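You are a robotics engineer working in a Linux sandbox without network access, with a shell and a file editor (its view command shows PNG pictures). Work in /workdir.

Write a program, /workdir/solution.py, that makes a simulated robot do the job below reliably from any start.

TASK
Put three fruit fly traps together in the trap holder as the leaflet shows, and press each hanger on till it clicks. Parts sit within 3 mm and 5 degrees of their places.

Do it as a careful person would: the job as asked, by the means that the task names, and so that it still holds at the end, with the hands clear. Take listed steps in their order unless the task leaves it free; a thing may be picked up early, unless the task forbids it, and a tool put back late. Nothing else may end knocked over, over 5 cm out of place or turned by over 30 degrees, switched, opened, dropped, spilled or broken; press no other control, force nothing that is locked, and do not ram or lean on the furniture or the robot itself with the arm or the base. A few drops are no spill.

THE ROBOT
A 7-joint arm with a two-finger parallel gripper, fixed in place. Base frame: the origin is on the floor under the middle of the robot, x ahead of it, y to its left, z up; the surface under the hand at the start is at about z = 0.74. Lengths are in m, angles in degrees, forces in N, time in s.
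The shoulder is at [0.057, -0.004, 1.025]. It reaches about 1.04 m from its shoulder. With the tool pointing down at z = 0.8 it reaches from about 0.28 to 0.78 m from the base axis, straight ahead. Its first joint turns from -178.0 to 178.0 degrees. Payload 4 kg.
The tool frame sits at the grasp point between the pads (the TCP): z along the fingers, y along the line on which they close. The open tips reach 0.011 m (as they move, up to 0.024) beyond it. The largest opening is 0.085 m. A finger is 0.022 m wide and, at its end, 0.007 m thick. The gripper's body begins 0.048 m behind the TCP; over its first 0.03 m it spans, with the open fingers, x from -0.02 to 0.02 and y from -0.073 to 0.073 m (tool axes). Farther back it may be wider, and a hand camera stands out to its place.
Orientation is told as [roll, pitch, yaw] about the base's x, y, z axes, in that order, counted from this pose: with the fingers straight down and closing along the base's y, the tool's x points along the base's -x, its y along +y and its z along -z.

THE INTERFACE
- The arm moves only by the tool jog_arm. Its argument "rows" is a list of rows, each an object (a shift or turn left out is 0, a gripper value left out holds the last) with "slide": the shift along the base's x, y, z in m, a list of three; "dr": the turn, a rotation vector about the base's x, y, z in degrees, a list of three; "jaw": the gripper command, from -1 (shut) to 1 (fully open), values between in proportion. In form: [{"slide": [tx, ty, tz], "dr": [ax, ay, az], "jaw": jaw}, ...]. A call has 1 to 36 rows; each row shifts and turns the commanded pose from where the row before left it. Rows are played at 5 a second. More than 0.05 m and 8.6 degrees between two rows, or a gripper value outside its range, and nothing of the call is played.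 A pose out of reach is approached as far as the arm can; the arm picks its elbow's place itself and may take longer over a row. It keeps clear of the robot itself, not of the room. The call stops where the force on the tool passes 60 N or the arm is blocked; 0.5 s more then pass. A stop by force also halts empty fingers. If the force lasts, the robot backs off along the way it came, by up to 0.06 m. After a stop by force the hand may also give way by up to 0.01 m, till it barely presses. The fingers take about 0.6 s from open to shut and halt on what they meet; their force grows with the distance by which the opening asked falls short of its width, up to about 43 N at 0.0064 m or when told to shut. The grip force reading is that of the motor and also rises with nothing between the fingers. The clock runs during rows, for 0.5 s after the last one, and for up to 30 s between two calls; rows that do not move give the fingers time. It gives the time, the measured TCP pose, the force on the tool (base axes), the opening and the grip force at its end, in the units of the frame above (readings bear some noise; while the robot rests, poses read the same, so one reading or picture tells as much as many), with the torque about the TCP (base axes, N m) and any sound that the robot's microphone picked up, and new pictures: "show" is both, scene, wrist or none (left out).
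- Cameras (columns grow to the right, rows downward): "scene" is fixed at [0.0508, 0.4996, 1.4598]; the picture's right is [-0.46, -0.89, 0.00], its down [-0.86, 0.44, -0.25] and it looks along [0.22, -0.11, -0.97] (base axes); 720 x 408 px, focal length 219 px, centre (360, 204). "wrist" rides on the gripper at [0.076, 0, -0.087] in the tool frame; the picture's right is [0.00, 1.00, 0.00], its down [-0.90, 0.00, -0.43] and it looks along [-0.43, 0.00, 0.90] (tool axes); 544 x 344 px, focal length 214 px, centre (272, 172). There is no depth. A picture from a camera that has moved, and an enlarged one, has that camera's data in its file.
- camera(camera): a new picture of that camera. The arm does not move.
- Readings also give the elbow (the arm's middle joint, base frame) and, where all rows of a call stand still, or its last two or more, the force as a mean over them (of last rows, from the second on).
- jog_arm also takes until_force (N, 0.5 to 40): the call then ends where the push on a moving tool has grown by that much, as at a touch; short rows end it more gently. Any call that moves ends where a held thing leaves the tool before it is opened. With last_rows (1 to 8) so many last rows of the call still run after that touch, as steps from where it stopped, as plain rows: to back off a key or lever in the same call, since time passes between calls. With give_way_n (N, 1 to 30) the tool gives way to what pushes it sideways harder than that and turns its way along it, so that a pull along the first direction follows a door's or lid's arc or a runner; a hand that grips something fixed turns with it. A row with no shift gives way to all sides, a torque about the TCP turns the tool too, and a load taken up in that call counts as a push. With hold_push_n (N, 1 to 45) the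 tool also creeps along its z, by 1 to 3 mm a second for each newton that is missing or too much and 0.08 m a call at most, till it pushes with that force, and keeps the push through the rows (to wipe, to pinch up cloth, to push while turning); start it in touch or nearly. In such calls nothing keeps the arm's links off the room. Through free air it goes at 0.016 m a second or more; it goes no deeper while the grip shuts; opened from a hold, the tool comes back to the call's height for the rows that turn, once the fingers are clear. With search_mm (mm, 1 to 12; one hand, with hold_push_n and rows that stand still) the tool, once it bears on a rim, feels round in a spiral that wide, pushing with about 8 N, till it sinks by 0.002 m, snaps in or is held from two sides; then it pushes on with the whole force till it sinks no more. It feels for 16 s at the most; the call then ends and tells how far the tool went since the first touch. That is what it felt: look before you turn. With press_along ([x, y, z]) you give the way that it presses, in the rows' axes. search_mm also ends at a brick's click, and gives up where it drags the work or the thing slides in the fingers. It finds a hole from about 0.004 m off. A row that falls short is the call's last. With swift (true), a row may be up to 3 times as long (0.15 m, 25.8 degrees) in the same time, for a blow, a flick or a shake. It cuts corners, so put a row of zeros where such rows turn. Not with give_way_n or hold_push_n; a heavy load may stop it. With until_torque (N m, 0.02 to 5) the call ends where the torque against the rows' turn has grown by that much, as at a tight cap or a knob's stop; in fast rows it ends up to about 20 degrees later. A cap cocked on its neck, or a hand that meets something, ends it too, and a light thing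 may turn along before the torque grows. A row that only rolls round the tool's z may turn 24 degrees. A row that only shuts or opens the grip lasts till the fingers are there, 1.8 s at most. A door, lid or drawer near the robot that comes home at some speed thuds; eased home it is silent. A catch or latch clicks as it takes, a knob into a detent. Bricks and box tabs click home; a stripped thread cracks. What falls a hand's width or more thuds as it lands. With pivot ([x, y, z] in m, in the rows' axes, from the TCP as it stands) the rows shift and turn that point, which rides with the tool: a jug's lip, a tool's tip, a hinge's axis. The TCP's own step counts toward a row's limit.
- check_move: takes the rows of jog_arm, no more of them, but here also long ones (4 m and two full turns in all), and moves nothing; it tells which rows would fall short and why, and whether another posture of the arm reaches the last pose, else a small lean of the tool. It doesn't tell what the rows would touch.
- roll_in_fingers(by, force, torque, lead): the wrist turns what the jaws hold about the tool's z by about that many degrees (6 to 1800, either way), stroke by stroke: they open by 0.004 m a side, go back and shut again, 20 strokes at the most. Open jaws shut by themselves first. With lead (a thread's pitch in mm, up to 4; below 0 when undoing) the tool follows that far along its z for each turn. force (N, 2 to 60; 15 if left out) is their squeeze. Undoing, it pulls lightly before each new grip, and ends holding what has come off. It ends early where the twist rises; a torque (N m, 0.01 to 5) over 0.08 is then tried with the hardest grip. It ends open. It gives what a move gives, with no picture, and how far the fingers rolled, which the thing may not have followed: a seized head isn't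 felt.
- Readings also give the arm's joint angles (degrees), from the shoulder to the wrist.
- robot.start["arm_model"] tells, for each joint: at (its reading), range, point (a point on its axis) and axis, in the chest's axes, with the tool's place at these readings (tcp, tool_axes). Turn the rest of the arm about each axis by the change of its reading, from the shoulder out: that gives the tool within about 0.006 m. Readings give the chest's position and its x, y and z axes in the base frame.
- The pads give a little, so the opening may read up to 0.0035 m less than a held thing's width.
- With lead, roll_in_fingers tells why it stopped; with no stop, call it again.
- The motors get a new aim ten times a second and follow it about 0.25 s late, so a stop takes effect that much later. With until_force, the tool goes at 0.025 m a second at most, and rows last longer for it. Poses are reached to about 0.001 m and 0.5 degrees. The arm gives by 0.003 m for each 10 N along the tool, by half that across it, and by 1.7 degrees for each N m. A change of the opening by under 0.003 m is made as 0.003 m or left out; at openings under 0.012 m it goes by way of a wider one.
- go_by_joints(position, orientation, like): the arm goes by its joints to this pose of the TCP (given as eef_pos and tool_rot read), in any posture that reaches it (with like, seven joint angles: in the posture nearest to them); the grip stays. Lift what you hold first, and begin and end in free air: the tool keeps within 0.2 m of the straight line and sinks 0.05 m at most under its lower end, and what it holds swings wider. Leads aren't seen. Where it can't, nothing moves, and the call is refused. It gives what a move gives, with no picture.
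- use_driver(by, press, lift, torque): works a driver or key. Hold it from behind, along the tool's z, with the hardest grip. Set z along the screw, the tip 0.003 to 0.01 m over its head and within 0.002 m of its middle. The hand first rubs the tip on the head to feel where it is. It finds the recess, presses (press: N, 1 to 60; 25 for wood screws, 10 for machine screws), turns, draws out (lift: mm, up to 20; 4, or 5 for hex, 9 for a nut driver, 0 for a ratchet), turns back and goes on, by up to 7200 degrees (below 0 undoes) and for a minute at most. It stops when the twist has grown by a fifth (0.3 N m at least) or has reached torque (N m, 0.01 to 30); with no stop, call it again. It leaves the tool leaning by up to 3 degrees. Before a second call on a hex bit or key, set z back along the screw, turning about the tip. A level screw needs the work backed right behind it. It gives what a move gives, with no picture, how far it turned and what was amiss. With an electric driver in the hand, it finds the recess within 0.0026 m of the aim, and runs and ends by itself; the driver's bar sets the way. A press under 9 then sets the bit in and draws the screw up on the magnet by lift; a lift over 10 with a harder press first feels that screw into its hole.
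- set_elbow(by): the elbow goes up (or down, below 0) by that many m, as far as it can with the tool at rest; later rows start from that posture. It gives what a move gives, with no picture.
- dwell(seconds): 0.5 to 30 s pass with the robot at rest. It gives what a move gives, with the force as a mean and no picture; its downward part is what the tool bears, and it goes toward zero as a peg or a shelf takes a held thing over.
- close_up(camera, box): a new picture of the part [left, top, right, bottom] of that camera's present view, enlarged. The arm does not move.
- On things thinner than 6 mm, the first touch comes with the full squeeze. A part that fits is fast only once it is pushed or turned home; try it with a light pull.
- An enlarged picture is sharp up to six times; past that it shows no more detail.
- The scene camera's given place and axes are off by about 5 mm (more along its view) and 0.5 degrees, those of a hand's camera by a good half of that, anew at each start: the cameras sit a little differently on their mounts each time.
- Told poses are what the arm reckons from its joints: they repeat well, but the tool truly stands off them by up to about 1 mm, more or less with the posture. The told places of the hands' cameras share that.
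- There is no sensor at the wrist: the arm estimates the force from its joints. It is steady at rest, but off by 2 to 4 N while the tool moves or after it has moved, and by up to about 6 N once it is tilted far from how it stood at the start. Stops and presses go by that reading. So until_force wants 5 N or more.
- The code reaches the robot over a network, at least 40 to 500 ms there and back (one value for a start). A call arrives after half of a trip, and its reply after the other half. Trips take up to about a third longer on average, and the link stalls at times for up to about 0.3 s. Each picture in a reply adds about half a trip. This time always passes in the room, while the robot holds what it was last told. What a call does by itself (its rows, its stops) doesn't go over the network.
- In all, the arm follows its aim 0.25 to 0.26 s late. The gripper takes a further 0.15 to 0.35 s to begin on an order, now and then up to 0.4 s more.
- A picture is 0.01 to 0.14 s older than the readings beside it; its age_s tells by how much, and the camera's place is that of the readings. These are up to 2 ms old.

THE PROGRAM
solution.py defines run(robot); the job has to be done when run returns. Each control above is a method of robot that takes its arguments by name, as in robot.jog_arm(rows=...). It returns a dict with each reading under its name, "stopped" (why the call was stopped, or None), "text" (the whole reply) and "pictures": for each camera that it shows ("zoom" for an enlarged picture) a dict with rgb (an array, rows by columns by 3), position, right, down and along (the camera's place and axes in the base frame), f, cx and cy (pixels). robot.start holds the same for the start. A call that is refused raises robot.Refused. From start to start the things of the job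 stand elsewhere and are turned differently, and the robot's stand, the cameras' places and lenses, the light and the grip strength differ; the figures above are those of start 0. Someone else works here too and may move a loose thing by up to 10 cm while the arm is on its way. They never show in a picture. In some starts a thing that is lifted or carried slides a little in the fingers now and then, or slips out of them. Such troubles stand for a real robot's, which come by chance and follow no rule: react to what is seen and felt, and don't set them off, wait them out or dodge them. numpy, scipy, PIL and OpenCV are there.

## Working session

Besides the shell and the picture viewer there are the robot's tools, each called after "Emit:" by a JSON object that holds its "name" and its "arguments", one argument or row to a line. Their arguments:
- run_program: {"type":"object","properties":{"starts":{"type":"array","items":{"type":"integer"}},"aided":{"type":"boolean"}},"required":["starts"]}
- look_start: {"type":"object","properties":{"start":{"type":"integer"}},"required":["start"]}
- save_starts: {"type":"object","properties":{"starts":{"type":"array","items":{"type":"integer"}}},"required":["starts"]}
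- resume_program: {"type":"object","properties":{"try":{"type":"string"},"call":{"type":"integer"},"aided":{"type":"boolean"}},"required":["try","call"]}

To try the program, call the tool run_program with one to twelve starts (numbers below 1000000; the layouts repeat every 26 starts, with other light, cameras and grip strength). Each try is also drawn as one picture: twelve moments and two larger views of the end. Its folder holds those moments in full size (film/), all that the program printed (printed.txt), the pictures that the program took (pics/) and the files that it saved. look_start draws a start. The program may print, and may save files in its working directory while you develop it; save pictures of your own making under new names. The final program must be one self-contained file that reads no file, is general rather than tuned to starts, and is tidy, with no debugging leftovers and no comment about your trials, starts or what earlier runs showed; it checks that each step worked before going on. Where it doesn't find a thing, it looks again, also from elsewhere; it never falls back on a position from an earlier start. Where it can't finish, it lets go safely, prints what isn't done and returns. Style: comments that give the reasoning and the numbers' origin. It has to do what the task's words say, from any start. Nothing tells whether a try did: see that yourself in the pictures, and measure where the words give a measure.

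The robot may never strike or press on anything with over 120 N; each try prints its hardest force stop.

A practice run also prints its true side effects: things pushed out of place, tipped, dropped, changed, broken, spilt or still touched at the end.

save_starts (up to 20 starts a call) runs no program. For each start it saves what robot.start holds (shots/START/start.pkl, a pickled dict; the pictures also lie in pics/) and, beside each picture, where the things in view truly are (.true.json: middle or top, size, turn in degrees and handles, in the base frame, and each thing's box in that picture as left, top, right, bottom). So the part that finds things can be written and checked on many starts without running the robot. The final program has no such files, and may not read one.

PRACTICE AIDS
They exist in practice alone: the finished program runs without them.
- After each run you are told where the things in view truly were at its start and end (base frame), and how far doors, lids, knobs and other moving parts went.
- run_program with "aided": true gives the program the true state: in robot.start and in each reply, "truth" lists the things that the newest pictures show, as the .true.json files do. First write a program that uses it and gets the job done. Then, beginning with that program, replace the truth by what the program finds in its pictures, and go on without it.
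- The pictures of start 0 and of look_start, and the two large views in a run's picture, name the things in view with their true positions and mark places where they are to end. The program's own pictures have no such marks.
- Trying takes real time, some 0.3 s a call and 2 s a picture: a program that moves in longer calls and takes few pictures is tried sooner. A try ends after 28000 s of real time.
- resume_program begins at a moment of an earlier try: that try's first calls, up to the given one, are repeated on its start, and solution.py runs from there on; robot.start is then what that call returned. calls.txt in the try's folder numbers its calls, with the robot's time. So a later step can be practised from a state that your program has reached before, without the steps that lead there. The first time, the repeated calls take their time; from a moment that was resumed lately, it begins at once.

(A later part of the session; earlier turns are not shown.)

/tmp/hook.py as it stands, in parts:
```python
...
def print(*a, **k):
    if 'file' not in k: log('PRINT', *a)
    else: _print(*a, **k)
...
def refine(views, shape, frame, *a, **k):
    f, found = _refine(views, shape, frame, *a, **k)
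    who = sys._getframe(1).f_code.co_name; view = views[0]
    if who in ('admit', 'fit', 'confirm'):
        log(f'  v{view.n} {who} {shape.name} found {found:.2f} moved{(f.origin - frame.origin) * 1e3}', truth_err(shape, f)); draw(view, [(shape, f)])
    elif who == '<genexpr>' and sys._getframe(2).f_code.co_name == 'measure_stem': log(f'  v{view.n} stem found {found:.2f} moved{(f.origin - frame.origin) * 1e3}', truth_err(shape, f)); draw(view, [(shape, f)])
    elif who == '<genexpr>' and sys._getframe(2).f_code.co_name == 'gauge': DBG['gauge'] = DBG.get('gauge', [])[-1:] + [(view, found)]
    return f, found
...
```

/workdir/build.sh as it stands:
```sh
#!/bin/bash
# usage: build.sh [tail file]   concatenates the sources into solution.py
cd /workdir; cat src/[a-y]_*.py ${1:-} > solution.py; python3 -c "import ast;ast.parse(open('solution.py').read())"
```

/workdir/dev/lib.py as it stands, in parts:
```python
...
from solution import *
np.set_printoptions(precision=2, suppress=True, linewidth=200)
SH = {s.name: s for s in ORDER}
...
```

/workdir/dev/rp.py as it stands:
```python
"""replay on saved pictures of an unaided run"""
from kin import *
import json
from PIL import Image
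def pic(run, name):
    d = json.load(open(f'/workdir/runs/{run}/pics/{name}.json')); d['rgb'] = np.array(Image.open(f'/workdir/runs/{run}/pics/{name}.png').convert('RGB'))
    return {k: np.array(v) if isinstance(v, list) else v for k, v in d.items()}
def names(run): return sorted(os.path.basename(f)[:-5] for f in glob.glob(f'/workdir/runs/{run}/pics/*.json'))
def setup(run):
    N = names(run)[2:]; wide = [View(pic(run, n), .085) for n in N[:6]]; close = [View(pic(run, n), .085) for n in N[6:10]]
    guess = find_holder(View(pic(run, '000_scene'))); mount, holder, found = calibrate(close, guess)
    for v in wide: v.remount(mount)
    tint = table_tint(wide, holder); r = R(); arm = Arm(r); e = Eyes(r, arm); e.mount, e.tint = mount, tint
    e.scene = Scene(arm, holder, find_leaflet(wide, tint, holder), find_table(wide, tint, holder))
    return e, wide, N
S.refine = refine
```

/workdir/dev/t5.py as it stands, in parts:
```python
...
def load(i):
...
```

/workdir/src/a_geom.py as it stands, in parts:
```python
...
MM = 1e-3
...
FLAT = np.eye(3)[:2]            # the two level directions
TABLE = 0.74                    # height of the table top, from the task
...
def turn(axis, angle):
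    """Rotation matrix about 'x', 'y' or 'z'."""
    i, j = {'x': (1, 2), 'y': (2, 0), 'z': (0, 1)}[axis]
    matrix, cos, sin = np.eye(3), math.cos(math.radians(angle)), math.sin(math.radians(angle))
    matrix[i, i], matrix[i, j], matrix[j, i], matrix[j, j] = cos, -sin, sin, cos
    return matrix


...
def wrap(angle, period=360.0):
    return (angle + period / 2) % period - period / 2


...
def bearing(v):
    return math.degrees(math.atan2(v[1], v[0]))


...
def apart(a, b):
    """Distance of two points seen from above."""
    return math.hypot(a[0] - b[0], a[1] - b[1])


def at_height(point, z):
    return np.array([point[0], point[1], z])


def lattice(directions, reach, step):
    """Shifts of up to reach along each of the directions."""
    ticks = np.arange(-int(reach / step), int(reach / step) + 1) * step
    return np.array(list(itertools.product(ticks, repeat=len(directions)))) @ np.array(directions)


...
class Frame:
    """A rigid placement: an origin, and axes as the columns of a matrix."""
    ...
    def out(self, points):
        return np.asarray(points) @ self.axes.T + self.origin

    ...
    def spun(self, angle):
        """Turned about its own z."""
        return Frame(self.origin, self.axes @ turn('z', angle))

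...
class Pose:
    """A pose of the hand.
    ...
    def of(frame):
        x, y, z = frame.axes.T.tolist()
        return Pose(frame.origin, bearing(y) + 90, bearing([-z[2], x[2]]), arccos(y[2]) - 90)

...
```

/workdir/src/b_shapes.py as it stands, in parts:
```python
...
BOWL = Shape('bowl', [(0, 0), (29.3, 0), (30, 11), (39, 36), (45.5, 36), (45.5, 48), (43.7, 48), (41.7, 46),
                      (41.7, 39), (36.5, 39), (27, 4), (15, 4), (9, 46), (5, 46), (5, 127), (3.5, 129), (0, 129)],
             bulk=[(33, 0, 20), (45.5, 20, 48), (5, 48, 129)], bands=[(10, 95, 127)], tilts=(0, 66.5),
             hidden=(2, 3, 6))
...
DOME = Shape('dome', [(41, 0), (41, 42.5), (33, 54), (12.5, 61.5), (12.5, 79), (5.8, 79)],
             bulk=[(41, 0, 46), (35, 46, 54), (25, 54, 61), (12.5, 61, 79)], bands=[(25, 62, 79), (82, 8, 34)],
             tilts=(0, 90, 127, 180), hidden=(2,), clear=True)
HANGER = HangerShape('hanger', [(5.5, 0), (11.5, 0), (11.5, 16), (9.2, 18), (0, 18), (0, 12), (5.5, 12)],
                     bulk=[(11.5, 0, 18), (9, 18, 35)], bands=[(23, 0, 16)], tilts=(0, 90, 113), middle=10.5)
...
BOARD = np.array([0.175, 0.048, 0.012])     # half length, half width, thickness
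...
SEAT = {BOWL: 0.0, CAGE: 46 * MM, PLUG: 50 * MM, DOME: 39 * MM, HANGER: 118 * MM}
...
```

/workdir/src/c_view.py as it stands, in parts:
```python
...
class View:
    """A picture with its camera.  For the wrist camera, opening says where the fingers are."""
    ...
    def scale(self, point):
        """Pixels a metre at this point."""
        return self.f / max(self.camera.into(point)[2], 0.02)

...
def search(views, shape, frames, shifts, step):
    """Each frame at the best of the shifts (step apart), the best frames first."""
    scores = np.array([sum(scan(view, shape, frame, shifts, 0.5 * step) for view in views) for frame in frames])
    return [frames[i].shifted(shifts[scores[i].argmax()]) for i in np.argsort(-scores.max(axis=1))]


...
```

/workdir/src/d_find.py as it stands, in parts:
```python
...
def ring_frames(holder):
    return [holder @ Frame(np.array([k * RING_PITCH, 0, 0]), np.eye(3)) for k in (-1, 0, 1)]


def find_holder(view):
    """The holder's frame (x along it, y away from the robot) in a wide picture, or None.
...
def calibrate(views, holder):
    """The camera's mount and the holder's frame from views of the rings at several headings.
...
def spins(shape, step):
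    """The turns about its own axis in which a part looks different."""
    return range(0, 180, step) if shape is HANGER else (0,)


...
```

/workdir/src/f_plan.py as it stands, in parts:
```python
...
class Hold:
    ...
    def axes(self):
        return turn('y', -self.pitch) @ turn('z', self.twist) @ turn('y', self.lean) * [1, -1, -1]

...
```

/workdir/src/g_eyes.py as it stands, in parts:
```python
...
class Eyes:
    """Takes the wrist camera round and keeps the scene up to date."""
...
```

```bash
cd /workdir && ./build.sh && mkdir -p old/v8 && cp src/*.py solution.py old/v8/ && md5sum solution.py && awk 'length>120' solution.py && diff old/v6/solution.py solution.py
```

```text
c3a3a4174dec1a4b4622509bbb4a7326  solution.py
790,798c790,795
< def find_leaflet(views, tint, holder):
<     """The frame of the leaflet's front foot (y to its back): where warm paper begins behind the holder."""
<     cell = 0.005
<     grid = plan_grid(holder, TABLE + 0.015, cell)
<     paper, _ = plan_view(views, [ramp((view.log - tint) @ [1, 0, -1], 0.06, 0.16) for view in views], grid)
<     behind = holder.into(grid)[..., 1] > BOARD[1] + 0.03
<     u, v = np.meshgrid(np.arange(-55, 56) * cell, np.arange(-20, 21) * cell)
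<     best, leaflet = 0.4, None
<     for angle in range(-14, 15):
---
> def fit_foot(plan, grid, holder, depth, allowed):
>     """(step, frame) of the line as long as the leaflet at which a plan view steps up most, over this depth."""
>     cell = apart(grid[0, 0], grid[0, 1])
>     u, v = np.meshgrid(*(np.arange(-count, count + 1) * cell for count in (int(0.26 / cell), int(0.1 / cell))))
>     fits = []
>     for angle in np.arange(-14, 14.1, 0.5):
800,808c797,804
<         face = (np.abs(along) < LEAFLET_HALF_WIDTH) & (back > 0.005) & (back < 0.035)
<         front = (np.abs(along) < LEAFLET_HALF_WIDTH) & (back < 0) & (back > -0.025)
<         ends = (np.abs(np.abs(along) - LEAFLET_HALF_WIDTH - 0.025) < 0.015) & (np.abs(back - 0.015) < 0.015)
<         kernel = face / face.sum() - 0.7 * front / front.sum() - 0.3 * ends / ends.sum()
<         score = cv2.filter2D(paper, -1, kernel.astype(np.float32)) * behind
<         if score.max() > best:
<             best = score.max()
<             leaflet = Frame(at_height(grid.reshape(-1, 3)[score.argmax()], TABLE), turn('z', angle) @ holder.axes)
<     return leaflet
---
>         past = np.abs(along) - LEAFLET_HALF_WIDTH
>         behind, before = (back > 0) & (back < depth), (back < 0) & (back > -depth)
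>         face, front, ends = behind & (past < 0), before & (past < 0), behind & (past > 0) & (past < 0.03)
>         kernel = face / face.sum() - 0.8 * front / front.sum() - 0.2 * ends / ends.sum()
>         steps = cv2.filter2D(plan, -1, kernel.astype(np.float32)) * allowed
>         fits.append((steps.max(), Frame(grid.reshape(-1, 3)[steps.argmax()], turn('z', angle) @ holder.axes)))
>     return max(fits, key=lambda fit: fit[0])
> 
809a806,819
> def find_leaflet(views, tint, holder):
>     """The frame of the leaflet's front foot (y to its back), or None.
> 
>     The sheet is warmer than the table or else white with glare, which tells it.
>     It is also lighter, which places its foot to about 2 mm.
>     """
>     grid = plan_grid(holder, TABLE, 2 * MM)
>     paper = [np.maximum(ramp((view.log - tint) @ [1, 0, -1], 0.06, 0.16), view.rgb.max(axis=2) > 250) for view in views]
>     behind = holder.into(grid)[..., 1] > BOARD[1] + 0.03
>     step, rough = fit_foot(plan_view(views, paper, grid)[0], grid, holder, 0.03, behind)
>     if step < 0.4:
>         return None
>     light, _ = plan_view(views, [view.log.max(axis=2) for view in views], grid)
>     return fit_foot(light, grid, holder, 6 * MM, np.linalg.norm(grid - rough.origin, axis=2) < 0.012)[1]
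1194,1195c1204,1205
<         fixed = [holder.out(np.c_[u.flat, v.flat, 0 * u.ravel() + BOARD[2]])]
<         fixed += [ring.out(RING.surface) for ring in ring_frames(holder)]
---
>         board = holder.out(np.c_[u.flat, v.flat, 0 * u.ravel() + BOARD[2]])
>         self.fixed = self.on_holder = np.concatenate([board] + [ring.out(RING.surface) for ring in ring_frames(holder)])
1197,1201c1207,1223
<             # The sheet is placed to about 1 cm, so it is taken as that much nearer and larger.
<             u, z = np.meshgrid(np.linspace(-1, 1, 31) * (LEAFLET_HALF_WIDTH + 0.01),
<                                np.linspace(0, LEAFLET_HEIGHT + 0.01, 20))
<             fixed.append(leaflet.out(np.c_[u.flat, z.ravel() * np.tan(np.radians(LEAFLET_LEAN)) - 0.01, z.flat]))
<         self.fixed = np.concatenate(fixed)
---
>             # For safety the sheet is taken as 1 cm larger, 5 mm nearer and 2 degrees steeper than it is.
>             u, z = np.meshgrid(np.linspace(-1, 1, 41) * (LEAFLET_HALF_WIDTH + 0.01),
>                                np.linspace(0, LEAFLET_HEIGHT + 0.01, 24))
>             back = z.ravel() * math.tan(math.radians(LEAFLET_LEAN - 2)) - 5 * MM
>             self.fixed = np.r_[self.on_holder, leaflet.out(np.c_[u.flat, back, z.flat])]
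>         grid = plan_grid(holder, TABLE, 0.01)
>         along = holder.into(grid[inside(outline, grid) > 0])[:, 0]
>         self.ends = along.min(), along.max()        # of the table, along the holder
> 
>     def past_ends(self, points):
>         """How far points lie beyond the nearer end of the table."""
>         along = self.holder.into(points)[..., 0]
>         return np.maximum(self.ends[0] - along, along - self.ends[1])
> 
>     def strain(self, pose):
>         """The arm's strain, with one more limit: the wrist 3 cm past an end of the table, where a wall may be near."""
>         return max(self.arm.strain(pose), 1 - (0.03 - self.past_ends(pose.backed(self.arm.wrist).tcp)) / 0.05)
1256,1257c1278,1282
<         """Where a loose part's middle can be."""
<         allowed = inside(self.outline, points) > 0.015
---
>         """Where a loose part's middle is looked for: right up to the table's front edge, which is known to 5 mm.
> 
>         Strips of 2 cm at the table's ends and the leaflet's sides are left out, as they are as dark as a hanger.
>         """
>         allowed = (inside(self.outline, points) > -6 * MM) & (self.past_ends(points) < -0.02)
1260c1285
<             allowed &= (np.abs(local[..., 0]) > LEAFLET_HALF_WIDTH + 0.02) | (local[..., 1] < -0.003)
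---
>             allowed &= (np.abs(local[..., 0]) > LEAFLET_HALF_WIDTH + 0.02) | (local[..., 1] < 0)
1275c1300
<         others = np.concatenate([other.points for other in self.loose] + [self.fixed])
---
>         others = np.concatenate([other.points for other in self.loose] + [self.on_holder])
1306c1331
<             if slant > 75 or arm.strain(pose) > 0.9:
---
>             if slant > 75 or self.strain(pose) > 0.9:
1308c1333
<             strain = max(map(arm.strain, (pose, pose.shifted(BACK * UP), pose.backed(BACK))))
---
>             strain = max(map(self.strain, (pose, pose.shifted(BACK * UP), pose.backed(BACK))))
1402c1427
<         most = max(1.0, arm.strain(start), arm.strain(goal)) + 0.01
---
>         most = max(1.0, self.strain(start), self.strain(goal)) + 0.01
1411c1436
<             if all(arm.strain(pose) < most and from_edge(pose) > edge for pose, _ in poses) and \
---
>             if all(self.strain(pose) < most and from_edge(pose) > edge for pose, _ in poses) and \
1475c1500
<         """Changes to the usual posture, high over the table's near side: the hand may swing by 0.2 m in that."""
---
>         """Changes to the usual posture, high up and well away from walls and mast: the hand may swing by 0.2 m."""
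1477c1502,1504
<         perch = functools.partial(arm.polar, 0.42, np.clip(arm.azimuth(aim.tcp), -70, 70), 1.08)
---
>         middle = arm.azimuth(self.scene.holder.origin) if self.scene else 0
>         azimuth = np.clip(arm.azimuth(aim.tcp), max(middle - 35, -70), min(middle + 35, 70))
>         perch = functools.partial(arm.polar, 0.42, azimuth, 1.08)
```

Emit:
{"name": "run_program", "arguments": {
  "starts": [233,217,218,219,220,221,222,223,224,225],
  "aided": false
}}

```text
start 233: the program ran to its end; ended at 1042 s after 481 calls; force stops 0; side effects: none; picture: runs/039_start233/film.png
truly, at the start (base frame, m): trap bowl middle [0.264, 0.668, 0.804], turned -12.0 degrees; lure cage middle [0.296, 0.459, 0.751], turned -1.0 degrees; lure plug middle [0.201, 0.501, 0.756], turned -149.0 degrees; trap dome middle [0.632, 0.078, 0.779], turned 0.0 degrees; trap bowl middle [0.107, 0.584, 0.804], turned -23.0 degrees; lure cage middle [0.413, 0.642, 0.751], turned -24.0 degrees; lure plug middle [0.271, 0.311, 0.756], turned 116.0 degrees; trap dome middle [0.621, 0.438, 0.779], turned 130.0 degrees; trap bowl middle [0.424, 0.357, 0.804], turned -69.0 degrees; lure cage middle [0.227, 0.399, 0.751], turned -71.0 degrees; lure plug middle [0.371, 0.259, 0.756], turned 36.0 degrees; trap dome middle [0.498, 0.139, 0.779], turned -75.0 degrees; trap hanger middle [0.824, 0.293, 0.751], turned -124.0 degrees; trap hanger middle [0.202, 0.3, 0.751], turned 131.0 degrees; trap hanger middle [0.438, 0.221, 0.751], turned -29.0 degrees
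truly, at the end (base frame, m): trap bowl middle [0.542, 0.364, 0.816], turned -41.0 degrees; lure cage middle [0.452, 0.454, 0.809], turned -15.0 degrees; lure plug middle [0.452, 0.454, 0.818], turned -165.0 degrees; trap dome middle [0.364, 0.543, 0.83], turned 59.0 degrees; trap bowl middle [0.364, 0.542, 0.816], turned -38.0 degrees; lure cage middle [0.542, 0.364, 0.809], turned -145.0 degrees; lure plug middle [0.543, 0.365, 0.818], turned 100.0 degrees; trap dome middle [0.543, 0.364, 0.83], turned 71.0 degrees; trap bowl middle [0.453, 0.453, 0.816], turned -55.0 degrees; lure cage middle [0.364, 0.543, 0.809], turned -72.0 degrees; lure plug middle [0.365, 0.543, 0.818], turned 63.0 degrees; trap dome middle [0.452, 0.454, 0.83], turned -46.0 degrees; trap hanger middle [0.542, 0.364, 0.887], turned 135.0 degrees; trap hanger middle [0.453, 0.453, 0.887], turned -47.0 degrees; trap hanger middle [0.364, 0.542, 0.887], turned -45.0 degrees
Looking again, since the jaws did not close on the bowl as they should.
Looking again, since a free move ended early: stopped in row 24: the held thing left the tool; the commanded pose is now the measured one.
All three traps are together, and each hanger has clicked.

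start 217: the program ran to its end; ended at 892 s after 434 calls; force stops 0; side effects: none; picture: runs/039_start217/film.png
truly, at the start (base frame, m): trap bowl middle [0.267, 0.7, 0.804], turned -103.0 degrees; lure cage middle [0.372, 0.271, 0.751], turned -80.0 degrees; lure plug middle [0.246, 0.366, 0.756], turned -25.0 degrees; trap dome middle [0.667, 0.294, 0.779], turned -140.0 degrees; trap bowl middle [0.031, 0.729, 0.804], turned -136.0 degrees; lure cage middle [0.206, 0.526, 0.751], turned 35.0 degrees; lure plug middle [0.48, 0.566, 0.756], turned -121.0 degrees; trap dome middle [0.767, 0.126, 0.779], turned 150.0 degrees; trap bowl middle [0.059, 0.563, 0.804], turned -100.0 degrees; lure cage middle [0.394, 0.623, 0.751], turned 131.0 degrees; lure plug middle [0.619, 0.203, 0.756], turned 13.0 degrees; trap dome middle [0.459, 0.201, 0.779], turned -29.0 degrees; trap hanger middle [0.576, 0.486, 0.751], turned 17.0 degrees; trap hanger middle [0.319, 0.453, 0.751], turned 100.0 degrees; trap hanger middle [0.261, 0.5, 0.751], turned -140.0 degrees
truly, at the end (base frame, m): trap bowl middle [0.453, 0.453, 0.816], turned -119.0 degrees; lure cage middle [0.365, 0.541, 0.809], turned -53.0 degrees; lure plug middle [0.366, 0.541, 0.818], turned -27.0 degrees; trap dome middle [0.454, 0.453, 0.83], turned -111.0 degrees; trap bowl middle [0.541, 0.365, 0.816], turned 179.0 degrees; lure cage middle [0.453, 0.453, 0.809], turned 5.0 degrees; lure plug middle [0.541, 0.364, 0.818], turned 150.0 degrees; trap dome middle [0.542, 0.365, 0.83], turned 180.0 degrees; trap bowl middle [0.365, 0.54, 0.816], turned -131.0 degrees; lure cage middle [0.541, 0.364, 0.809], turned 40.0 degrees; lure plug middle [0.453, 0.453, 0.818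], turned 42.0 degrees; trap dome middle [0.365, 0.54, 0.83], turned 15.0 degrees; trap hanger middle [0.453, 0.453, 0.887], turned 135.0 degrees; trap hanger middle [0.541, 0.365, 0.887], turned -45.0 degrees; trap hanger middle [0.365, 0.54, 0.887], turned -44.0 degrees
Looking again, since the dome is no longer where it was.
All three traps are together, and each hanger has clicked.

start 218: the program ran to its end; ended at 921 s after 414 calls; force stops 0; side effects: none; picture: runs/039_start218/film.png
truly, at the start (base frame, m): trap bowl middle [0.697, 0.254, 0.804], turned -154.0 degrees; lure cage middle [0.43, -0.103, 0.751], turned 31.0 degrees; lure plug middle [0.669, 0.139, 0.756], turned -60.0 degrees; trap dome middle [0.541, -0.337, 0.779], turned 26.0 degrees; trap bowl middle [0.548, 0.411, 0.804], turned 17.0 degrees; lure cage middle [0.664, -0.026, 0.751], turned 71.0 degrees; lure plug middle [0.362, -0.047, 0.756], turned 7.0 degrees; trap dome middle [0.438, -0.454, 0.779], turned -173.0 degrees; trap bowl middle [0.369, 0.156, 0.804], turned 95.0 degrees; lure cage middle [0.639, 0.066, 0.751], turned 97.0 degrees; lure plug middle [0.437, 0.03, 0.756], turned -22.0 degrees; trap dome middle [0.401, -0.251, 0.779], turned 42.0 degrees; trap hanger middle [0.603, -0.077, 0.752], turned 64.0 degrees; trap hanger middle [0.365, -0.109, 0.751], turned -34.0 degrees; trap hanger middle [0.658, -0.418, 0.751], turned 115.0 degrees
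truly, at the end (base frame, m): trap bowl middle [0.54, -0.177, 0.816], turned 176.0 degrees; lure cage middle [0.542, 0.075, 0.809], turned 60.0 degrees; lure plug middle [0.54, -0.178, 0.818], turned -150.0 degrees; trap dome middle [0.541, -0.052, 0.83], turned 56.0 degrees; trap bowl middle [0.542, 0.075, 0.816], turned -13.0 degrees; lure cage middle [0.54, -0.177, 0.809], turned 25.0 degrees; lure plug middle [0.542, 0.074, 0.818], turned 39.0 degrees; trap dome middle [0.541, -0.177, 0.83], turned -143.0 degrees; trap bowl middle [0.541, -0.051, 0.816], turned 64.0 degrees; lure cage middle [0.541, -0.052, 0.809], turned -9.0 degrees; lure plug middle [0.542, -0.052, 0.818], turned -39.0 degrees; trap dome middle [0.542, 0.075, 0.83], turned 87.0 degrees; trap hanger middle [0.54, -0.177, 0.887], turned -91.0 degrees; trap hanger middle [0.541, -0.051, 0.887], turned 90.0 degrees; trap hanger middle [0.542, 0.075, 0.887], turned -91.0 degrees; leaflet middle [0.821, -0.104, 0.873], turned -93.0 degrees
All three traps are together, and each hanger has clicked.

start 219: the program ran to its end; ended at 884 s after 414 calls; force stops 0; side effects: none; picture: runs/039_start219/film.png
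truly, at the start (base frame, m): trap bowl middle [0.317, 0.706, 0.804], turned 140.0 degrees; lure cage middle [0.49, 0.239, 0.751], turned 71.0 degrees; lure plug middle [0.206, 0.529, 0.756], turned 71.0 degrees; trap dome middle [0.652, 0.265, 0.779], turned -146.0 degrees; trap bowl middle [0.002, 0.715, 0.804], turned -6.0 degrees; lure cage middle [0.495, 0.589, 0.751], turned 24.0 degrees; lure plug middle [0.59, 0.455, 0.756], turned -115.0 degrees; trap dome middle [0.757, 0.067, 0.779], turned -79.0 degrees; trap bowl middle [0.296, 0.318, 0.804], turned 162.0 degrees; lure cage middle [0.423, 0.194, 0.751], turned -143.0 degrees; lure plug middle [0.22, 0.401, 0.756], turned -152.0 degrees; trap dome middle [0.558, 0.059, 0.779], turned 158.0 degrees; trap hanger middle [0.303, 0.45, 0.751], turned 155.0 degrees; trap hanger middle [0.542, 0.177, 0.751], turned -99.0 degrees; trap hanger middle [0.544, 0.523, 0.751], turned -88.0 degrees
truly, at the end (base frame, m): trap bowl middle [0.542, 0.365, 0.816], turned 110.0 degrees; lure cage middle [0.364, 0.543, 0.809], turned 100.0 degrees; lure plug middle [0.454, 0.453, 0.818], turned 61.0 degrees; trap dome middle [0.453, 0.452, 0.83], turned -115.0 degrees; trap bowl middle [0.453, 0.453, 0.816], turned -49.0 degrees; lure cage middle [0.542, 0.365, 0.809], turned -65.0 degrees; lure plug middle [0.542, 0.365, 0.818], turned 171.0 degrees; trap dome middle [0.542, 0.364, 0.83], turned -49.0 degrees; trap bowl middle [0.364, 0.543, 0.816], turned 177.0 degrees; lure cage middle [0.453, 0.453, 0.809], turned -114.0 degrees; lure plug middle [0.365, 0.543, 0.818], turned -150.0 degrees; trap dome middle [0.365, 0.543, 0.83], turned -142.0 degrees; trap hanger middle [0.453, 0.453, 0.887], turned -45.0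 degrees; trap hanger middle [0.364, 0.543, 0.887], turned 137.0 degrees; trap hanger middle [0.542, 0.365, 0.887], turned -45.0 degrees
Looking again, since the bowl is no longer where it was.
All three traps are together, and each hanger has clicked.

start 220: the program ran to its end; ended at 849 s after 394 calls; force stops 0; side effects: none; picture: runs/039_start220/film.png
truly, at the start (base frame, m): trap bowl middle [0.521, 0.162, 0.804], turned -166.0 degrees; lure cage middle [0.646, 0.235, 0.751], turned -99.0 degrees; lure plug middle [0.432, -0.199, 0.756], turned -174.0 degrees; trap dome middle [0.675, -0.347, 0.779], turned 55.0 degrees; trap bowl middle [0.341, 0.31, 0.804], turned 94.0 degrees; lure cage middle [0.275, -0.037, 0.751], turned 110.0 degrees; lure plug middle [0.668, 0.039, 0.756], turned -99.0 degrees; trap dome middle [0.425, -0.481, 0.779], turned 39.0 degrees; trap bowl middle [0.347, 0.161, 0.804], turned 8.0 degrees; lure cage middle [0.317, 0.066, 0.751], turned 67.0 degrees; lure plug middle [0.357, -0.346, 0.756], turned -62.0 degrees; trap dome middle [0.371, -0.092, 0.779], turned -100.0 degrees; trap hanger middle [0.442, -0.269, 0.751], turned -94.0 degrees; trap hanger middle [0.406, 0.018, 0.751], turned -83.0 degrees; trap hanger middle [0.69, -0.065, 0.751], turned -94.0 degrees
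truly, at the end (base frame, m): trap bowl middle [0.542, 0.025, 0.816], turned 164.0 degrees; lure cage middle [0.542, 0.025, 0.809], turned -114.0 degrees; lure plug middle [0.542, -0.101, 0.818], turned -161.0 degrees; trap dome middle [0.541, -0.226, 0.83], turned 25.0 degrees; trap bowl middle [0.541, -0.101, 0.816], turned 35.0 degrees; lure cage middle [0.541, -0.226, 0.809], turned 94.0 degrees; lure plug middle [0.541, -0.226, 0.818], turned -145.0 degrees; trap dome middle [0.542, 0.025, 0.83], turned 100.0 degrees; trap bowl middle [0.541, -0.226, 0.816], turned -51.0 degrees; lure cage middle [0.541, -0.101, 0.809], turned 37.0 degrees; lure plug middle [0.542, 0.025, 0.818], turned -15.0 degrees; trap dome middle [0.542, -0.1, 0.83], turned -85.0 degrees; trap hanger middle [0.542, 0.025, 0.887], turned 90.0 degrees; trap hanger middle [0.541, -0.101, 0.887], turned 90.0 degrees; trap hanger middle [0.541, -0.226, 0.887], turned -90.0 degrees; leaflet middle [0.822, -0.036, 0.873], turned -88.0 degrees
All three traps are together, and each hanger has clicked.

start 221: the program ran to its end; ended at 1057 s after 464 calls; force stops 0; side effects: none; picture: runs/039_start221/film.png
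truly, at the start (base frame, m): trap bowl middle [0.136, 0.425, 0.804], turned -23.0 degrees; lure cage middle [0.297, 0.458, 0.751], turned 164.0 degrees; lure plug middle [0.676, 0.26, 0.756], turned 175.0 degrees; trap dome middle [0.636, 0.442, 0.779], turned 127.0 degrees; trap bowl middle [0.09, 0.659, 0.804], turned -53.0 degrees; lure cage middle [0.47, 0.279, 0.751], turned -160.0 degrees; lure plug middle [0.375, 0.346, 0.756], turned 22.0 degrees; trap dome middle [0.64, 0.161, 0.779], turned -42.0 degrees; trap bowl middle [0.232, 0.59, 0.804], turned -71.0 degrees; lure cage middle [0.524, 0.22, 0.751], turned -103.0 degrees; lure plug middle [0.313, 0.376, 0.756], turned -87.0 degrees; trap dome middle [0.546, 0.087, 0.779], turned -87.0 degrees; trap hanger middle [0.81, 0.271, 0.751], turned 97.0 degrees; trap hanger middle [0.527, 0.471, 0.751], turned -117.0 degrees; trap hanger middle [0.355, 0.284, 0.751], turned -99.0 degrees
truly, at the end (base frame, m): trap bowl middle [0.399, 0.505, 0.816], turned -53.0 degrees; lure cage middle [0.574, 0.331, 0.809], turned 135.0 degrees; lure plug middle [0.4, 0.505, 0.818], turned -153.0 degrees; trap dome middle [0.574, 0.331, 0.83], turned 38.0 degrees; trap bowl middle [0.574, 0.33, 0.816], turned -112.0 degrees; lure cage middle [0.487, 0.417, 0.809], turned -145.0 degrees; lure plug middle [0.487, 0.417, 0.818], turned 21.0 degrees; trap dome middle [0.399, 0.505, 0.83], turned 3.0 degrees; trap bowl middle [0.487, 0.417, 0.816], turned -101.0 degrees; lure cage middle [0.4, 0.505, 0.809], turned -74.0 degrees; lure plug middle [0.575, 0.331, 0.818], turned -103.0 degrees; trap dome middle [0.486, 0.417, 0.83], turned -57.0 degrees; trap hanger middle [0.574, 0.33, 0.887], turned -45.0 degrees;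 trap hanger middle [0.399, 0.505, 0.887], turned 134.0 degrees; trap hanger middle [0.487, 0.417, 0.887], turned 136.0 degrees
Looking again, since the hanger is no longer where it was.
All three traps are together, and each hanger has clicked.

start 222: the program ran to its end; ended at 817 s after 401 calls; force stops 0; side effects: none; picture: runs/039_start222/film.png
truly, at the start (base frame, m): trap bowl middle [0.257, 0.648, 0.804], turned -159.0 degrees; lure cage middle [0.417, 0.634, 0.751], turned 90.0 degrees; lure plug middle [0.521, 0.565, 0.756], turned 27.0 degrees; trap dome middle [0.65, 0.303, 0.779], turned -118.0 degrees; trap bowl middle [0.134, 0.769, 0.804], turned -2.0 degrees; lure cage middle [0.405, 0.221, 0.751], turned -57.0 degrees; lure plug middle [0.355, 0.287, 0.756], turned -88.0 degrees; trap dome middle [0.691, 0.084, 0.779], turned 106.0 degrees; trap bowl middle [0.193, 0.5, 0.804], turned -84.0 degrees; lure cage middle [0.612, 0.202, 0.751], turned 11.0 degrees; lure plug middle [0.259, 0.427, 0.756], turned 43.0 degrees; trap dome middle [0.532, 0.115, 0.779], turned -126.0 degrees; trap hanger middle [0.274, 0.333, 0.751], turned -164.0 degrees; trap hanger middle [0.389, 0.334, 0.751], turned -18.0 degrees; trap hanger middle [0.363, 0.424, 0.751], turned -164.0 degrees
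truly, at the end (base frame, m): trap bowl middle [0.452, 0.452, 0.816], turned -174.0 degrees; lure cage middle [0.54, 0.363, 0.809], turned -29.0 degrees; lure plug middle [0.539, 0.363, 0.818], turned -59.0 degrees; trap dome middle [0.539, 0.363, 0.83], turned -103.0 degrees; trap bowl middle [0.54, 0.364, 0.816], turned -46.0 degrees; lure cage middle [0.362, 0.541, 0.809], turned -27.0 degrees; lure plug middle [0.453, 0.452, 0.818], turned -88.0 degrees; trap dome middle [0.362, 0.541, 0.83], turned 166.0 degrees; trap bowl middle [0.363, 0.541, 0.816], turned -99.0 degrees; lure cage middle [0.452, 0.452, 0.809], turned 41.0 degrees; lure plug middle [0.363, 0.541, 0.818], turned 42.0 degrees; trap dome middle [0.452, 0.451, 0.83], turned -82.0 degrees; trap hanger middle [0.452, 0.452, 0.887], turned -46.0 degrees; trap hanger middle [0.54, 0.364, 0.887], turned 134.0 degrees; trap hanger middle [0.363, 0.541, 0.887], turned -45.0 degrees
All three traps are together, and each hanger has clicked.

start 223: the program ran to its end; ended at 728 s after 385 calls; force stops 0; side effects: none; picture: runs/039_start223/film.png
truly, at the start (base frame, m): trap bowl middle [0.394, 0.65, 0.804], turned -129.0 degrees; lure cage middle [0.091, 0.532, 0.751], turned 36.0 degrees; lure plug middle [0.501, 0.205, 0.756], turned 108.0 degrees; trap dome middle [0.514, 0.535, 0.779], turned 143.0 degrees; trap bowl middle [0.172, 0.745, 0.804], turned 156.0 degrees; lure cage middle [0.371, 0.215, 0.751], turned 93.0 degrees; lure plug middle [0.216, 0.461, 0.756], turned -61.0 degrees; trap dome middle [0.748, 0.227, 0.779], turned 130.0 degrees; trap bowl middle [0.367, 0.372, 0.804], turned 155.0 degrees; lure cage middle [0.222, 0.632, 0.751], turned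 -172.0 degrees; lure plug middle [0.139, 0.421, 0.756], turned -98.0 degrees; trap dome middle [0.657, 0.141, 0.779], turned 97.0 degrees; trap hanger middle [0.629, 0.44, 0.751], turned -140.0 degrees; trap hanger middle [0.616, 0.389, 0.751], turned 31.0 degrees; trap hanger middle [0.536, 0.071, 0.751], turned -144.0 degrees
truly, at the end (base frame, m): trap bowl middle [0.488, 0.416, 0.816], turned -159.0 degrees; lure cage middle [0.488, 0.415, 0.809], turned -10.0 degrees; lure plug middle [0.577, 0.327, 0.818], turned 105.0 degrees; trap dome middle [0.577, 0.326, 0.83], turned 53.0 degrees; trap bowl middle [0.577, 0.327, 0.816], turned 111.0 degrees; lure cage middle [0.4, 0.505, 0.809], turned 108.0 degrees; lure plug middle [0.488, 0.415, 0.818], turned -91.0 degrees; trap dome middle [0.488, 0.415, 0.83], turned 164.0 degrees; trap bowl middle [0.4, 0.505, 0.816], turned 155.0 degrees; lure cage middle [0.577, 0.327, 0.809], turned 143.0 degrees; lure plug middle [0.4, 0.504, 0.818], turned -135.0 degrees; trap dome middle [0.4, 0.504, 0.83], turned 141.0 degrees; trap hanger middle [0.4, 0.505, 0.887], turned -45.0 degrees; trap hanger middle [0.488, 0.416, 0.887], turned 135.0 degrees; trap hanger middle [0.577, 0.327, 0.887], turned -45.0 degrees
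All three traps are together, and each hanger has clicked.

start 224: the program ran to its end; ended at 764 s after 389 calls; force stops 0; side effects: none; picture: runs/039_start224/film.png
truly, at the start (base frame, m): trap bowl middle [0.369, 0.637, 0.804], turned 132.0 degrees; lure cage middle [0.407, 0.284, 0.751], turned 156.0 degrees; lure plug middle [0.351, 0.227, 0.756], turned 49.0 degrees; trap dome middle [0.664, 0.264, 0.779], turned -156.0 degrees; trap bowl middle [0.182, 0.649, 0.804], turned 174.0 degrees; lure cage middle [0.414, 0.195, 0.751], turned -128.0 degrees; lure plug middle [0.01, 0.568, 0.756], turned -113.0 degrees; trap dome middle [0.758, 0.12, 0.779], turned 19.0 degrees; trap bowl middle [0.142, 0.511, 0.804], turned -44.0 degrees; lure cage middle [0.194, 0.38, 0.751], turned 175.0 degrees; lure plug middle [0.294, 0.312, 0.756], turned 14.0 degrees; trap dome middle [0.606, 0.027, 0.779], turned 119.0 degrees; trap hanger middle [0.488, 0.483, 0.751], turned -38.0 degrees; trap hanger middle [0.433, 0.124, 0.751], turned -67.0 degrees; trap hanger middle [0.414, 0.55, 0.751], turned -171.0 degrees
truly, at the end (base frame, m): trap bowl middle [0.505, 0.33, 0.816], turned 101.0 degrees; lure cage middle [0.418, 0.417, 0.809], turned 175.0 degrees; lure plug middle [0.505, 0.33, 0.818], turned 50.0 degrees; trap dome middle [0.417, 0.417, 0.83], turned -126.0 degrees; trap bowl middle [0.417, 0.418, 0.816], turned 144.0 degrees; lure cage middle [0.505, 0.33, 0.809], turned -114.0 degrees; lure plug middle [0.329, 0.507, 0.818], turned -145.0 degrees; trap dome middle [0.505, 0.33, 0.83], turned 49.0 degrees; trap bowl middle [0.329, 0.506, 0.816], turned -59.0 degrees; lure cage middle [0.329, 0.506, 0.809], turned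 175.0 degrees; lure plug middle [0.418, 0.417, 0.818], turned 14.0 degrees; trap dome middle [0.329, 0.506, 0.83], turned 176.0 degrees; trap hanger middle [0.329, 0.506, 0.887], turned 135.0 degrees; trap hanger middle [0.417, 0.418, 0.887], turned 135.0 degrees; trap hanger middle [0.505, 0.33, 0.887], turned -45.0 degrees; leaflet middle [0.667, 0.529, 0.873], turned -51.0 degrees
All three traps are together, and each hanger has clicked.

start 225: the program ran to its end; ended at 904 s after 409 calls; force stops 0; side effects: none; picture: runs/039_start225/film.png
truly, at the start (base frame, m): trap bowl middle [0.698, 0.243, 0.804], turned -23.0 degrees; lure cage middle [0.372, 0.364, 0.751], turned -92.0 degrees; lure plug middle [0.419, -0.191, 0.756], turned 129.0 degrees; trap dome middle [0.631, -0.371, 0.779], turned 53.0 degrees; trap bowl middle [0.511, 0.263, 0.804], turned -81.0 degrees; lure cage middle [0.431, 0.023, 0.751], turned 57.0 degrees; lure plug middle [0.318, -0.046, 0.756], turned 131.0 degrees; trap dome middle [0.477, -0.492, 0.779], turned -52.0 degrees; trap bowl middle [0.349, 0.191, 0.804], turned -153.0 degrees; lure cage middle [0.658, -0.164, 0.751], turned 84.0 degrees; lure plug middle [0.382, -0.125, 0.756], turned 30.0 degrees; trap dome middle [0.367, -0.353, 0.779], turned -87.0 degrees; trap hanger middle [0.495, 0.164, 0.751], turned -12.0 degrees; trap hanger middle [0.448, -0.115, 0.751], turned -143.0 degrees; trap hanger middle [0.611, -0.257, 0.751], turned -39.0 degrees; leaflet middle [0.817, -0.107, 0.873], turned -92.0 degrees
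truly, at the end (base frame, m): trap bowl middle [0.541, -0.176, 0.816], turned -68.0 degrees; lure cage middle [0.542, 0.073, 0.809], turned -136.0 degrees; lure plug middle [0.542, -0.051, 0.818], turned 157.0 degrees; trap dome middle [0.542, -0.176, 0.83], turned 68.0 degrees; trap bowl middle [0.542, -0.051, 0.816], turned -111.0 degrees; lure cage middle [0.542, -0.051, 0.809], turned 42.0 degrees; lure plug middle [0.542, -0.176, 0.818], turned 115.0 degrees; trap dome middle [0.542, 0.073, 0.83], turned 8.0 degrees; trap bowl middle [0.541, 0.074, 0.816], turned -168.0 degrees; lure cage middle [0.541, -0.176, 0.809], turned 39.0 degrees; lure plug middle [0.542, 0.073, 0.818], turned 60.0 degrees; trap dome middle [0.542, -0.051, 0.83], turned -43.0 degrees; trap hanger middle [0.542, -0.051, 0.887], turned 90.0 degrees; trap hanger middle [0.541, 0.074, 0.887], turned 91.0 degrees; trap hanger middle [0.541, -0.176, 0.887], turned 90.0 degrees; leaflet middle [0.817, -0.107, 0.873], turned -92.0 degrees
All three traps are together, and each hanger has clicked.
```

```bash
cd /workdir/dev && export OMP_NUM_THREADS=1 && cat > u32.py <<'E'
from rp import *
# true final hanger and bowl positions (mm) from the run reports
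T = {'039_start233': [(542,364),(453,453),(364,542)], '039_start217': [(453,453),(541,365),(365,540)], '039_start218': [(540,-177),(541,-51),(542,75)],
 '039_start219': [(453,453),(364,543),(542,365)], '039_start220': [(542,25),(541,-101),(541,-226)], '039_start221': [(574,330),(399,505),(487,417)],
 '039_start222': [(452,452),(540,364),(363,541)], '039_start223': [(400,505),(488,416),(577,327)], '039_start224': [(329,506),(417,418),(505,330)],
 '039_start225': [(542,-51),(541,74),(541,-176)], '035_start228': [(541,76),(541,-174),(541,-49)], '035_start214': [(541,51),(541,176),(542,-74)],
 '035_start210': [(363,542),(452,454),(540,366)], '035_start212': [(365,472),(539,294),(452,383)], '035_start216': [(293,542),(470,365),(381,454)], '035_start209': [(577,329),(400,507),(489,417)]}
part = int(sys.argv[1]); out = {}
for run in list(T)[part::2]:
    N = names(run)[2:]; close = [View(pic(run, n), .085) for n in N[6:10]]
    mount, holder, found = calibrate(close, find_holder(View(pic(run, '000_scene'))))
    ax = turn('z', 45 * round(bearing(holder.axes[:, 0]) / 45)); loc = holder.origin @ ax
    nom = Frame(ax @ [round(loc[0] / .05) * .05, .04 + round((loc[1] - .04) / .05) * .05, TABLE], ax)
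    meta = {n: json.load(open(f'/workdir/runs/{run}/pics/{n}.json')) for n in N if 'zoom' in n}; Z = list(meta)
    def aims(n, p):
        d = meta[n]; q = np.array([d['right'], d['down'], d['along']]) @ (p - d['position']); px = np.array([d['cx'], d['cy']]) + d['f'] * q[:2] / q[2]
        return np.linalg.norm(px - np.array(Image.open(f'/workdir/runs/{run}/pics/{n}.png').size) / 2) / d['f'] * q[2], d['f'] / q[2]
    for g, (ring, true_ring) in enumerate(zip(ring_frames(holder), ring_frames(nom))):
        t = min((np.r_[np.array(p) / 1e3, TABLE] for p in T[run]), key=lambda p: apart(p, ring.origin)); res = {}
        for shape in (BOWL, DOME, HANGER):
            seat = Frame(at_height(ring.origin, TABLE + BOARD[2] + SEAT[shape]), holder.axes)
            c = [n for n in Z if aims(n, seat.out(shape.middle))[0] < .005]
            best = None
            for n in c:
                v = View(pic(run, n), .04, mount)
                if abs(v.size[1] / 2 / v.scale(seat.out(shape.middle)) / (0.035 + shape.height / 2.4) - 1) > .06: continue
                f = search([v], shape, [seat.spun(s) for s in spins(shape, 15)], lattice(FLAT, 4 * MM, .5 * MM), MM)[0]
                f, fo = refine([v], shape, f, np.eye(3), ((2, 2, .5) if shape is BOWL else (1, 1, 1.5)) + (0, 0, 8 if shape is HANGER else 0))
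                if fo > Eyes.SEATED[shape]: best = (n, (f.origin - ring.origin) @ ax * 1e3, v.tool)
            res[shape.name] = best
        print(run[-3:], g, 'ringerr', ((ring.origin - true_ring.origin) @ ax)[:2] * 1e3, 'TRUE', ((t - true_ring.origin) @ ax)[:2] * 1e3, *(f"{k} {b[0][:3]} {b[1]} sw{wrap(Pose.of(b[2]).heading - bearing(ring.origin)):.0f}" if b else f'{k} -' for k, b in res.items()), flush=True)
        out[run, g] = (((ring.origin - true_ring.origin) @ ax)[:2] * 1e3, ((t - true_ring.origin) @ ax)[:2] * 1e3, {k: b and b[:2] for k, b in res.items()})
pickle.dump(out, open(f'/tmp/acc{part}.pkl', 'wb'))
E
sed -i 's/precision=2/precision=1/' lib.py; SOL=/tmp/kin python u32.py 0 > /tmp/a.txt 2>&1 & SOL=/tmp/kin python u32.py 1; wait; cat /tmp/a.txt
```

```text
217 0 ringerr [-0.3 -0.4] TRUE [ 1.3 -0.1] bowl 059 [ 0.8 -1.2 12.1] sw-41 dome 239 [ 1.3 -1.3 50.8] sw-41 hanger 350 [  1.   -0.3 129.3] sw-100
217 1 ringerr [-0.3 -0.5] TRUE [0.  0.6] bowl 080 [ 0.3 -0.6 12.1] sw-30 dome 257 [ 0.5  0.5 51.2] sw-30 hanger 411 [  0.7   0.5 129.5] sw-89
217 2 ringerr [-0.3 -0.6] TRUE [-0.5  0.6] bowl 101 [-0.3 -0.4 12.1] sw-19 dome 301 [ 0.7  0.3 51. ] sw-49 hanger 479 [  0.3   0.5 129.5] sw-78
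219 0 ringerr [-0.7 -0.7] TRUE [-1.6  1.3] bowl 064 [-0.2 -0.7 12.4] sw-41 dome 268 [ 0.1 -0.2 51.2] sw-41 hanger 352 [ -0.8   0.8 129.5] sw81
219 1 ringerr [-0.7 -0.4] TRUE [0.  0.6] bowl 114 [ 0.2 -0.7 12.3] sw-45 dome 287 [ 0.6 -0.1 51.2] sw-30 hanger 395 [ -0.2   0.9 129.2] sw-88
219 2 ringerr [-0.7 -0. ] TRUE [0.2 1.3] bowl 133 [-0.8  0.2 12.4] sw-19 dome 305 [-0.6 -0.7 51.3] sw-34 hanger 458 [ -0.3   1.8 129.2] sw-81
221 0 ringerr [0.6 0.1] TRUE [ 0.  -0.8] bowl 100 [ 0.5 -0.4 12.6] sw38 dome 272 [ 1.7 -1.2 51.3] sw8 hanger 355 [  0.7  -0.4 129. ] sw82
221 1 ringerr [ 0.6 -0.1] TRUE [-0.5 -0.8] bowl 118 [ 0.2 -0.9 12.8] sw35 dome 290 [ 1.  -1.1 51.6] sw4 hanger 400 [  0.4  -0.3 128.9] sw84
221 2 ringerr [ 0.6 -0.4] TRUE [-2.5 -0.8] bowl 137 [ 0.1 -1.  12.7] sw30 dome 310 [ 2.4 -0.6 51.4] sw-75 hanger 513 [ -1.4  -0.4 128.8] sw105
223 0 ringerr [-0.4 -0.5] TRUE [ 0.8 -0.1] bowl 099 [ 0.4 -1.  12.1] sw53 dome 270 [ 1.6 -1.3 50.6] sw8 hanger 335 [  0.5   0.3 129.5] sw-95
223 1 ringerr [-0.4 -0.4] TRUE [ 0.9 -0.8] bowl 117 [ 0.4 -1.6 12. ] sw35 dome 288 [ 0.8 -1.6 50.9] sw5 hanger 381 [  0.9  -0.5 129.7] sw-83
223 2 ringerr [-0.4 -0.3] TRUE [ 1.8 -0.8] bowl 136 [ 0.8 -1.4 12.1] sw30 dome 307 [ 1.6 -1.5 50.9] sw-75 hanger 426 [  1.7  -0.3 129.6] sw-73
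225 0 ringerr [0.3 0.3] TRUE [1. 1.] bowl 092 [ 1.  -0.4 12.2] sw-23 dome 267 [ 1.4  1.2 51.3] sw-8 hanger 331 [ -0.    1.  129.3] sw-96
225 1 ringerr [0.3 0.2] TRUE [1. 2.] bowl 110 [ 0.  -0.1 12.2] sw-10 dome 285 [ 0.4  0.3 51.1] sw-10 hanger 392 [ -0.2   1.4 129.3] sw-84
225 2 ringerr [0.3 0.1] TRUE [1. 1.] bowl 129 [-0.2 -0.6 12.1] sw-12 dome 304 [-0.5  0.4 50.9] sw-12 hanger 453 [ -0.    1.1 129.3] sw-70
214 0 ringerr [-0.4  0.2] TRUE [-1.  1.] bowl 074 [-0.5 -0.1 12.5] sw-48 dome 255 [-0.8  1.8 51.4] sw-3 hanger 338 [ -0.6   1.6 129.2] sw74
214 1 ringerr [-0.4  0.2] TRUE [-1.  1.] bowl 093 [ 0.2 -0.2 12.6] sw-35 dome 273 [-0.8  1.4 51.2] sw-5 hanger 404 [ -0.3   1.2 129.3] sw86
214 2 ringerr [-0.4  0.3] TRUE [-1.  2.] bowl 113 [-0.1  0.6 12.7] sw-7 dome 291 [-0.8  2.1 51.7] sw-7 hanger 463 [ -0.1   1.9 128.9] sw100
212 0 ringerr [-0.3 -0.6] TRUE [-0.7  1.8] bowl 099 [ 0.7 -0.3 12.6] sw-7 dome 271 [ 0.4 -0.5 51. ] sw7 hanger 354 [  0.2   1.5 129.1] sw82
212 1 ringerr [-0.3 -0.7] TRUE [-1.2  0.4] bowl 117 [-0.4 -0.9 12.4] sw-10 dome 289 [ 0.7  0.2 51.1] sw5 hanger 401 [ -0.3   0.7 129.1] sw96
212 2 ringerr [-0.3 -0.8] TRUE [-1.8 -1. ] bowl 137 [-1.1 -0.8 12.5] sw-14 dome 307 [-0.3 -1.6 51.1] sw-73 hanger 463 [ -0.8  -0.4 129. ] sw108
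209 0 ringerr [-0.3 -0.3] TRUE [-0.7  1.3] bowl 064 [ 0.1 -0.9 12.3] sw-37 dome 243 [ 0.3 -0.4 51.3] sw-7 hanger 327 [  0.7   1.8 129.3] sw83
209 1 ringerr [-0.3 -0.3] TRUE [0.9 0.6] bowl 085 [ 0.2 -0.6 12.5] sw-25 dome 261 [ 0.8 -0.3 51.7] sw-11 hanger 390 [  0.6   1.  129.5] sw-83
209 2 ringerr [-0.3 -0.2] TRUE [0.4 0.6] bowl 105 [ 0.2 -0.6 12.3] sw-15 dome 279 [ 0.5 -0.6 51.5] sw-75 hanger 461 [  0.9   0.8 129.5] sw-74
233 0 ringerr [-1.  -1.2] TRUE [-0.9  0.6] bowl 074 [ 0.7 -0.5 12.5] sw-41 dome 281 [ 0.4 -0.8 51.4] sw-11 hanger 417 [ -0.6   1.2 129.4] sw82
233 1 ringerr [-1.  -0.9] TRUE [0.  0.6] bowl 093 [ 0.5 -0.5 12.5] sw-30 dome 299 [ 0.5  0.1 51.2] sw-15 hanger 464 [ -0.2   0.7 129.1] sw93
233 2 ringerr [-1.  -0.6] TRUE [0.9 0.6] bowl 146 [ 0.6 -1.2 12.4] sw-4 dome 317 [ 2.2 -0.4 51.1] sw-79 hanger 530 [  0.9   1.5 129.2] sw-79
218 0 ringerr [-0.4  0.2] TRUE [0. 2.] bowl 079 [-0.1 -1.  12.6] sw-53 dome 254 [-0.1  0.4 51.8] sw-53 hanger 339 [ -0.8   1.6 128.8] sw-95
218 1 ringerr [-0.4  0.4] TRUE [1. 1.] bowl 098 [ 0.1 -0.6 12.6] sw-40 dome 272 [ 0.2 -0.6 51.6] sw-40 hanger 400 [  0.2   0.9 128.9] sw-82
218 2 ringerr [-0.4  0.6] TRUE [ 2. -0.] bowl 117 [-0.2 -0.8 12.7] sw-27 dome 290 [ 0.2 -0.9 52. ] sw-42 hanger 460 [  1.    0.5 128.9] sw-69
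220 0 ringerr [0.1 0.3] TRUE [0. 2.] bowl 060 [ 0.1  0.1 12.2] sw42 dome 251 [ 0.3  0.9 51.1] sw-48 hanger 332 [ -0.    1.3 129.3] sw-90
220 1 ringerr [0.1 0.3] TRUE [1. 1.] bowl 082 [-0.2 -0.7 12.3] sw41 dome 269 [ 0.2  0.5 51. ] sw-35 hanger 377 [  0.3   1.2 129.4] sw-77
220 2 ringerr [0.1 0.2] TRUE [1. 1.] bowl 103 [ 0.5 -0.6 12.3] sw23 dome 287 [ 0.5 -0.5 51.6] sw-67 hanger 439 [  0.5   0.5 129.6] sw-67
222 0 ringerr [-0.8 -1.4] TRUE [-0.9 -0.8] bowl 088 [-0.6 -1.1 12.1] sw-41 dome 261 [ 0.2 -1.5 51.1] sw-41 hanger 328 [ -0.9  -0.2 129.6] sw79
222 1 ringerr [-0.8 -1.2] TRUE [ 0.  -0.8] bowl 107 [ 0.2 -1.5 12.2] sw-30 dome 279 [ 0.9 -1.5 51. ] sw-30 hanger 383 [  0.2  -0.1 129.3] sw-89
222 2 ringerr [-0.8 -1. ] TRUE [-0.5 -0.8] bowl 126 [-0.2 -1.6 12.1] sw-4 dome 298 [ 0.  -2.1 51.3] sw-19 hanger 443 [  0.1  -0.7 129.4] sw-78
224 0 ringerr [-0.2 -0. ] TRUE [-0.2  0.4] bowl 082 [ 0.  -0.5 12.1] sw-42 dome 256 [ 0.4 -0.3 50.8] sw-12 hanger 323 [ -0.2   0.6 129.3] sw-103
224 1 ringerr [-0.2 -0.1] TRUE [-0.7  0.4] bowl 101 [ 0.3 -0.4 11.9] sw-30 dome 275 [ 0.6 -1.  50.8] sw-0 hanger 369 [  0.3   0.2 129.1] sw-93
224 2 ringerr [-0.2 -0.2] TRUE [-1.3  0.4] bowl 119 [-0.4 -1.2 12.1] sw-18 dome 293 [-0.5 -0.4 51.2] sw-3 hanger 431 [ -0.7   0.6 129.3] sw-77
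228 0 ringerr [-0.7  0.1] TRUE [-1.  1.] bowl 120 [ 0.7 -0.8 11.7] sw37 dome 293 [-0.1 -0.5 50.9] sw-38 hanger 373 [ -0.1   0.1 129.3] sw-96
228 1 ringerr [-0.7  0. ] TRUE [-1.  1.] bowl 139 [-1.  -0.9 11.6] sw35 dome 311 [-1.1 -0.4 50.8] sw-40 hanger 417 [ -1.1  -0.1 129.4] sw-87
228 2 ringerr [-0.7 -0. ] TRUE [-1.  1.] bowl 157 [-0.9 -0.3 12. ] sw18 dome 329 [ 0.   0.4 51. ] sw-42 hanger 483 [ -1.    0.1 129.2] sw-70
210 0 ringerr [-0.4 -0.3] TRUE [-1.6 -0.1] bowl 154 [-1.  -0.1 12.7] sw19 dome 320 [-2.  -0.3 51.1] sw34 hanger 386 [ -1.2   0.9 129.3] sw79
210 1 ringerr [-0.4 -0.2] TRUE [-1.4  0.6] bowl 172 [-0.2 -0.7 12.3] sw15 dome 338 [-1.1 -0.  51.9] sw30 hanger 431 [ -1.1   0.6 129.2] sw89
210 2 ringerr [-0.4 -0.1] TRUE [-2.   0.6] bowl 189 [-0.3 -0.9 12.4] sw11 dome 356 [-0.9 -0.2 51.9] sw11 hanger 484 [ -0.8   0.6 128.9] sw103
216 0 ringerr [-1.1 -0. ] TRUE [-1.1  0.4] bowl 081 [ 0.1 -0.4 12. ] sw-17 dome 254 [-0.4  0.2 51.4] sw13 hanger 359 [ -0.5   1.3 129.7] sw75
216 1 ringerr [-1.1  0.1] TRUE [-1.6  0.4] bowl 100 [-0.4 -1.  12.1] sw10 dome 272 [-1.  -0.2 50.6] sw10 hanger 419 [ -0.8   1.1 129.7] sw87
216 2 ringerr [-1.1  0.2] TRUE [-0.8  0.4] bowl 119 [-0.4 -0.9 12.1] sw7 dome 291 [-0.3 -0.8 50.6] sw97 hanger 509 [ -0.1   0.1 129.8] sw-82
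```

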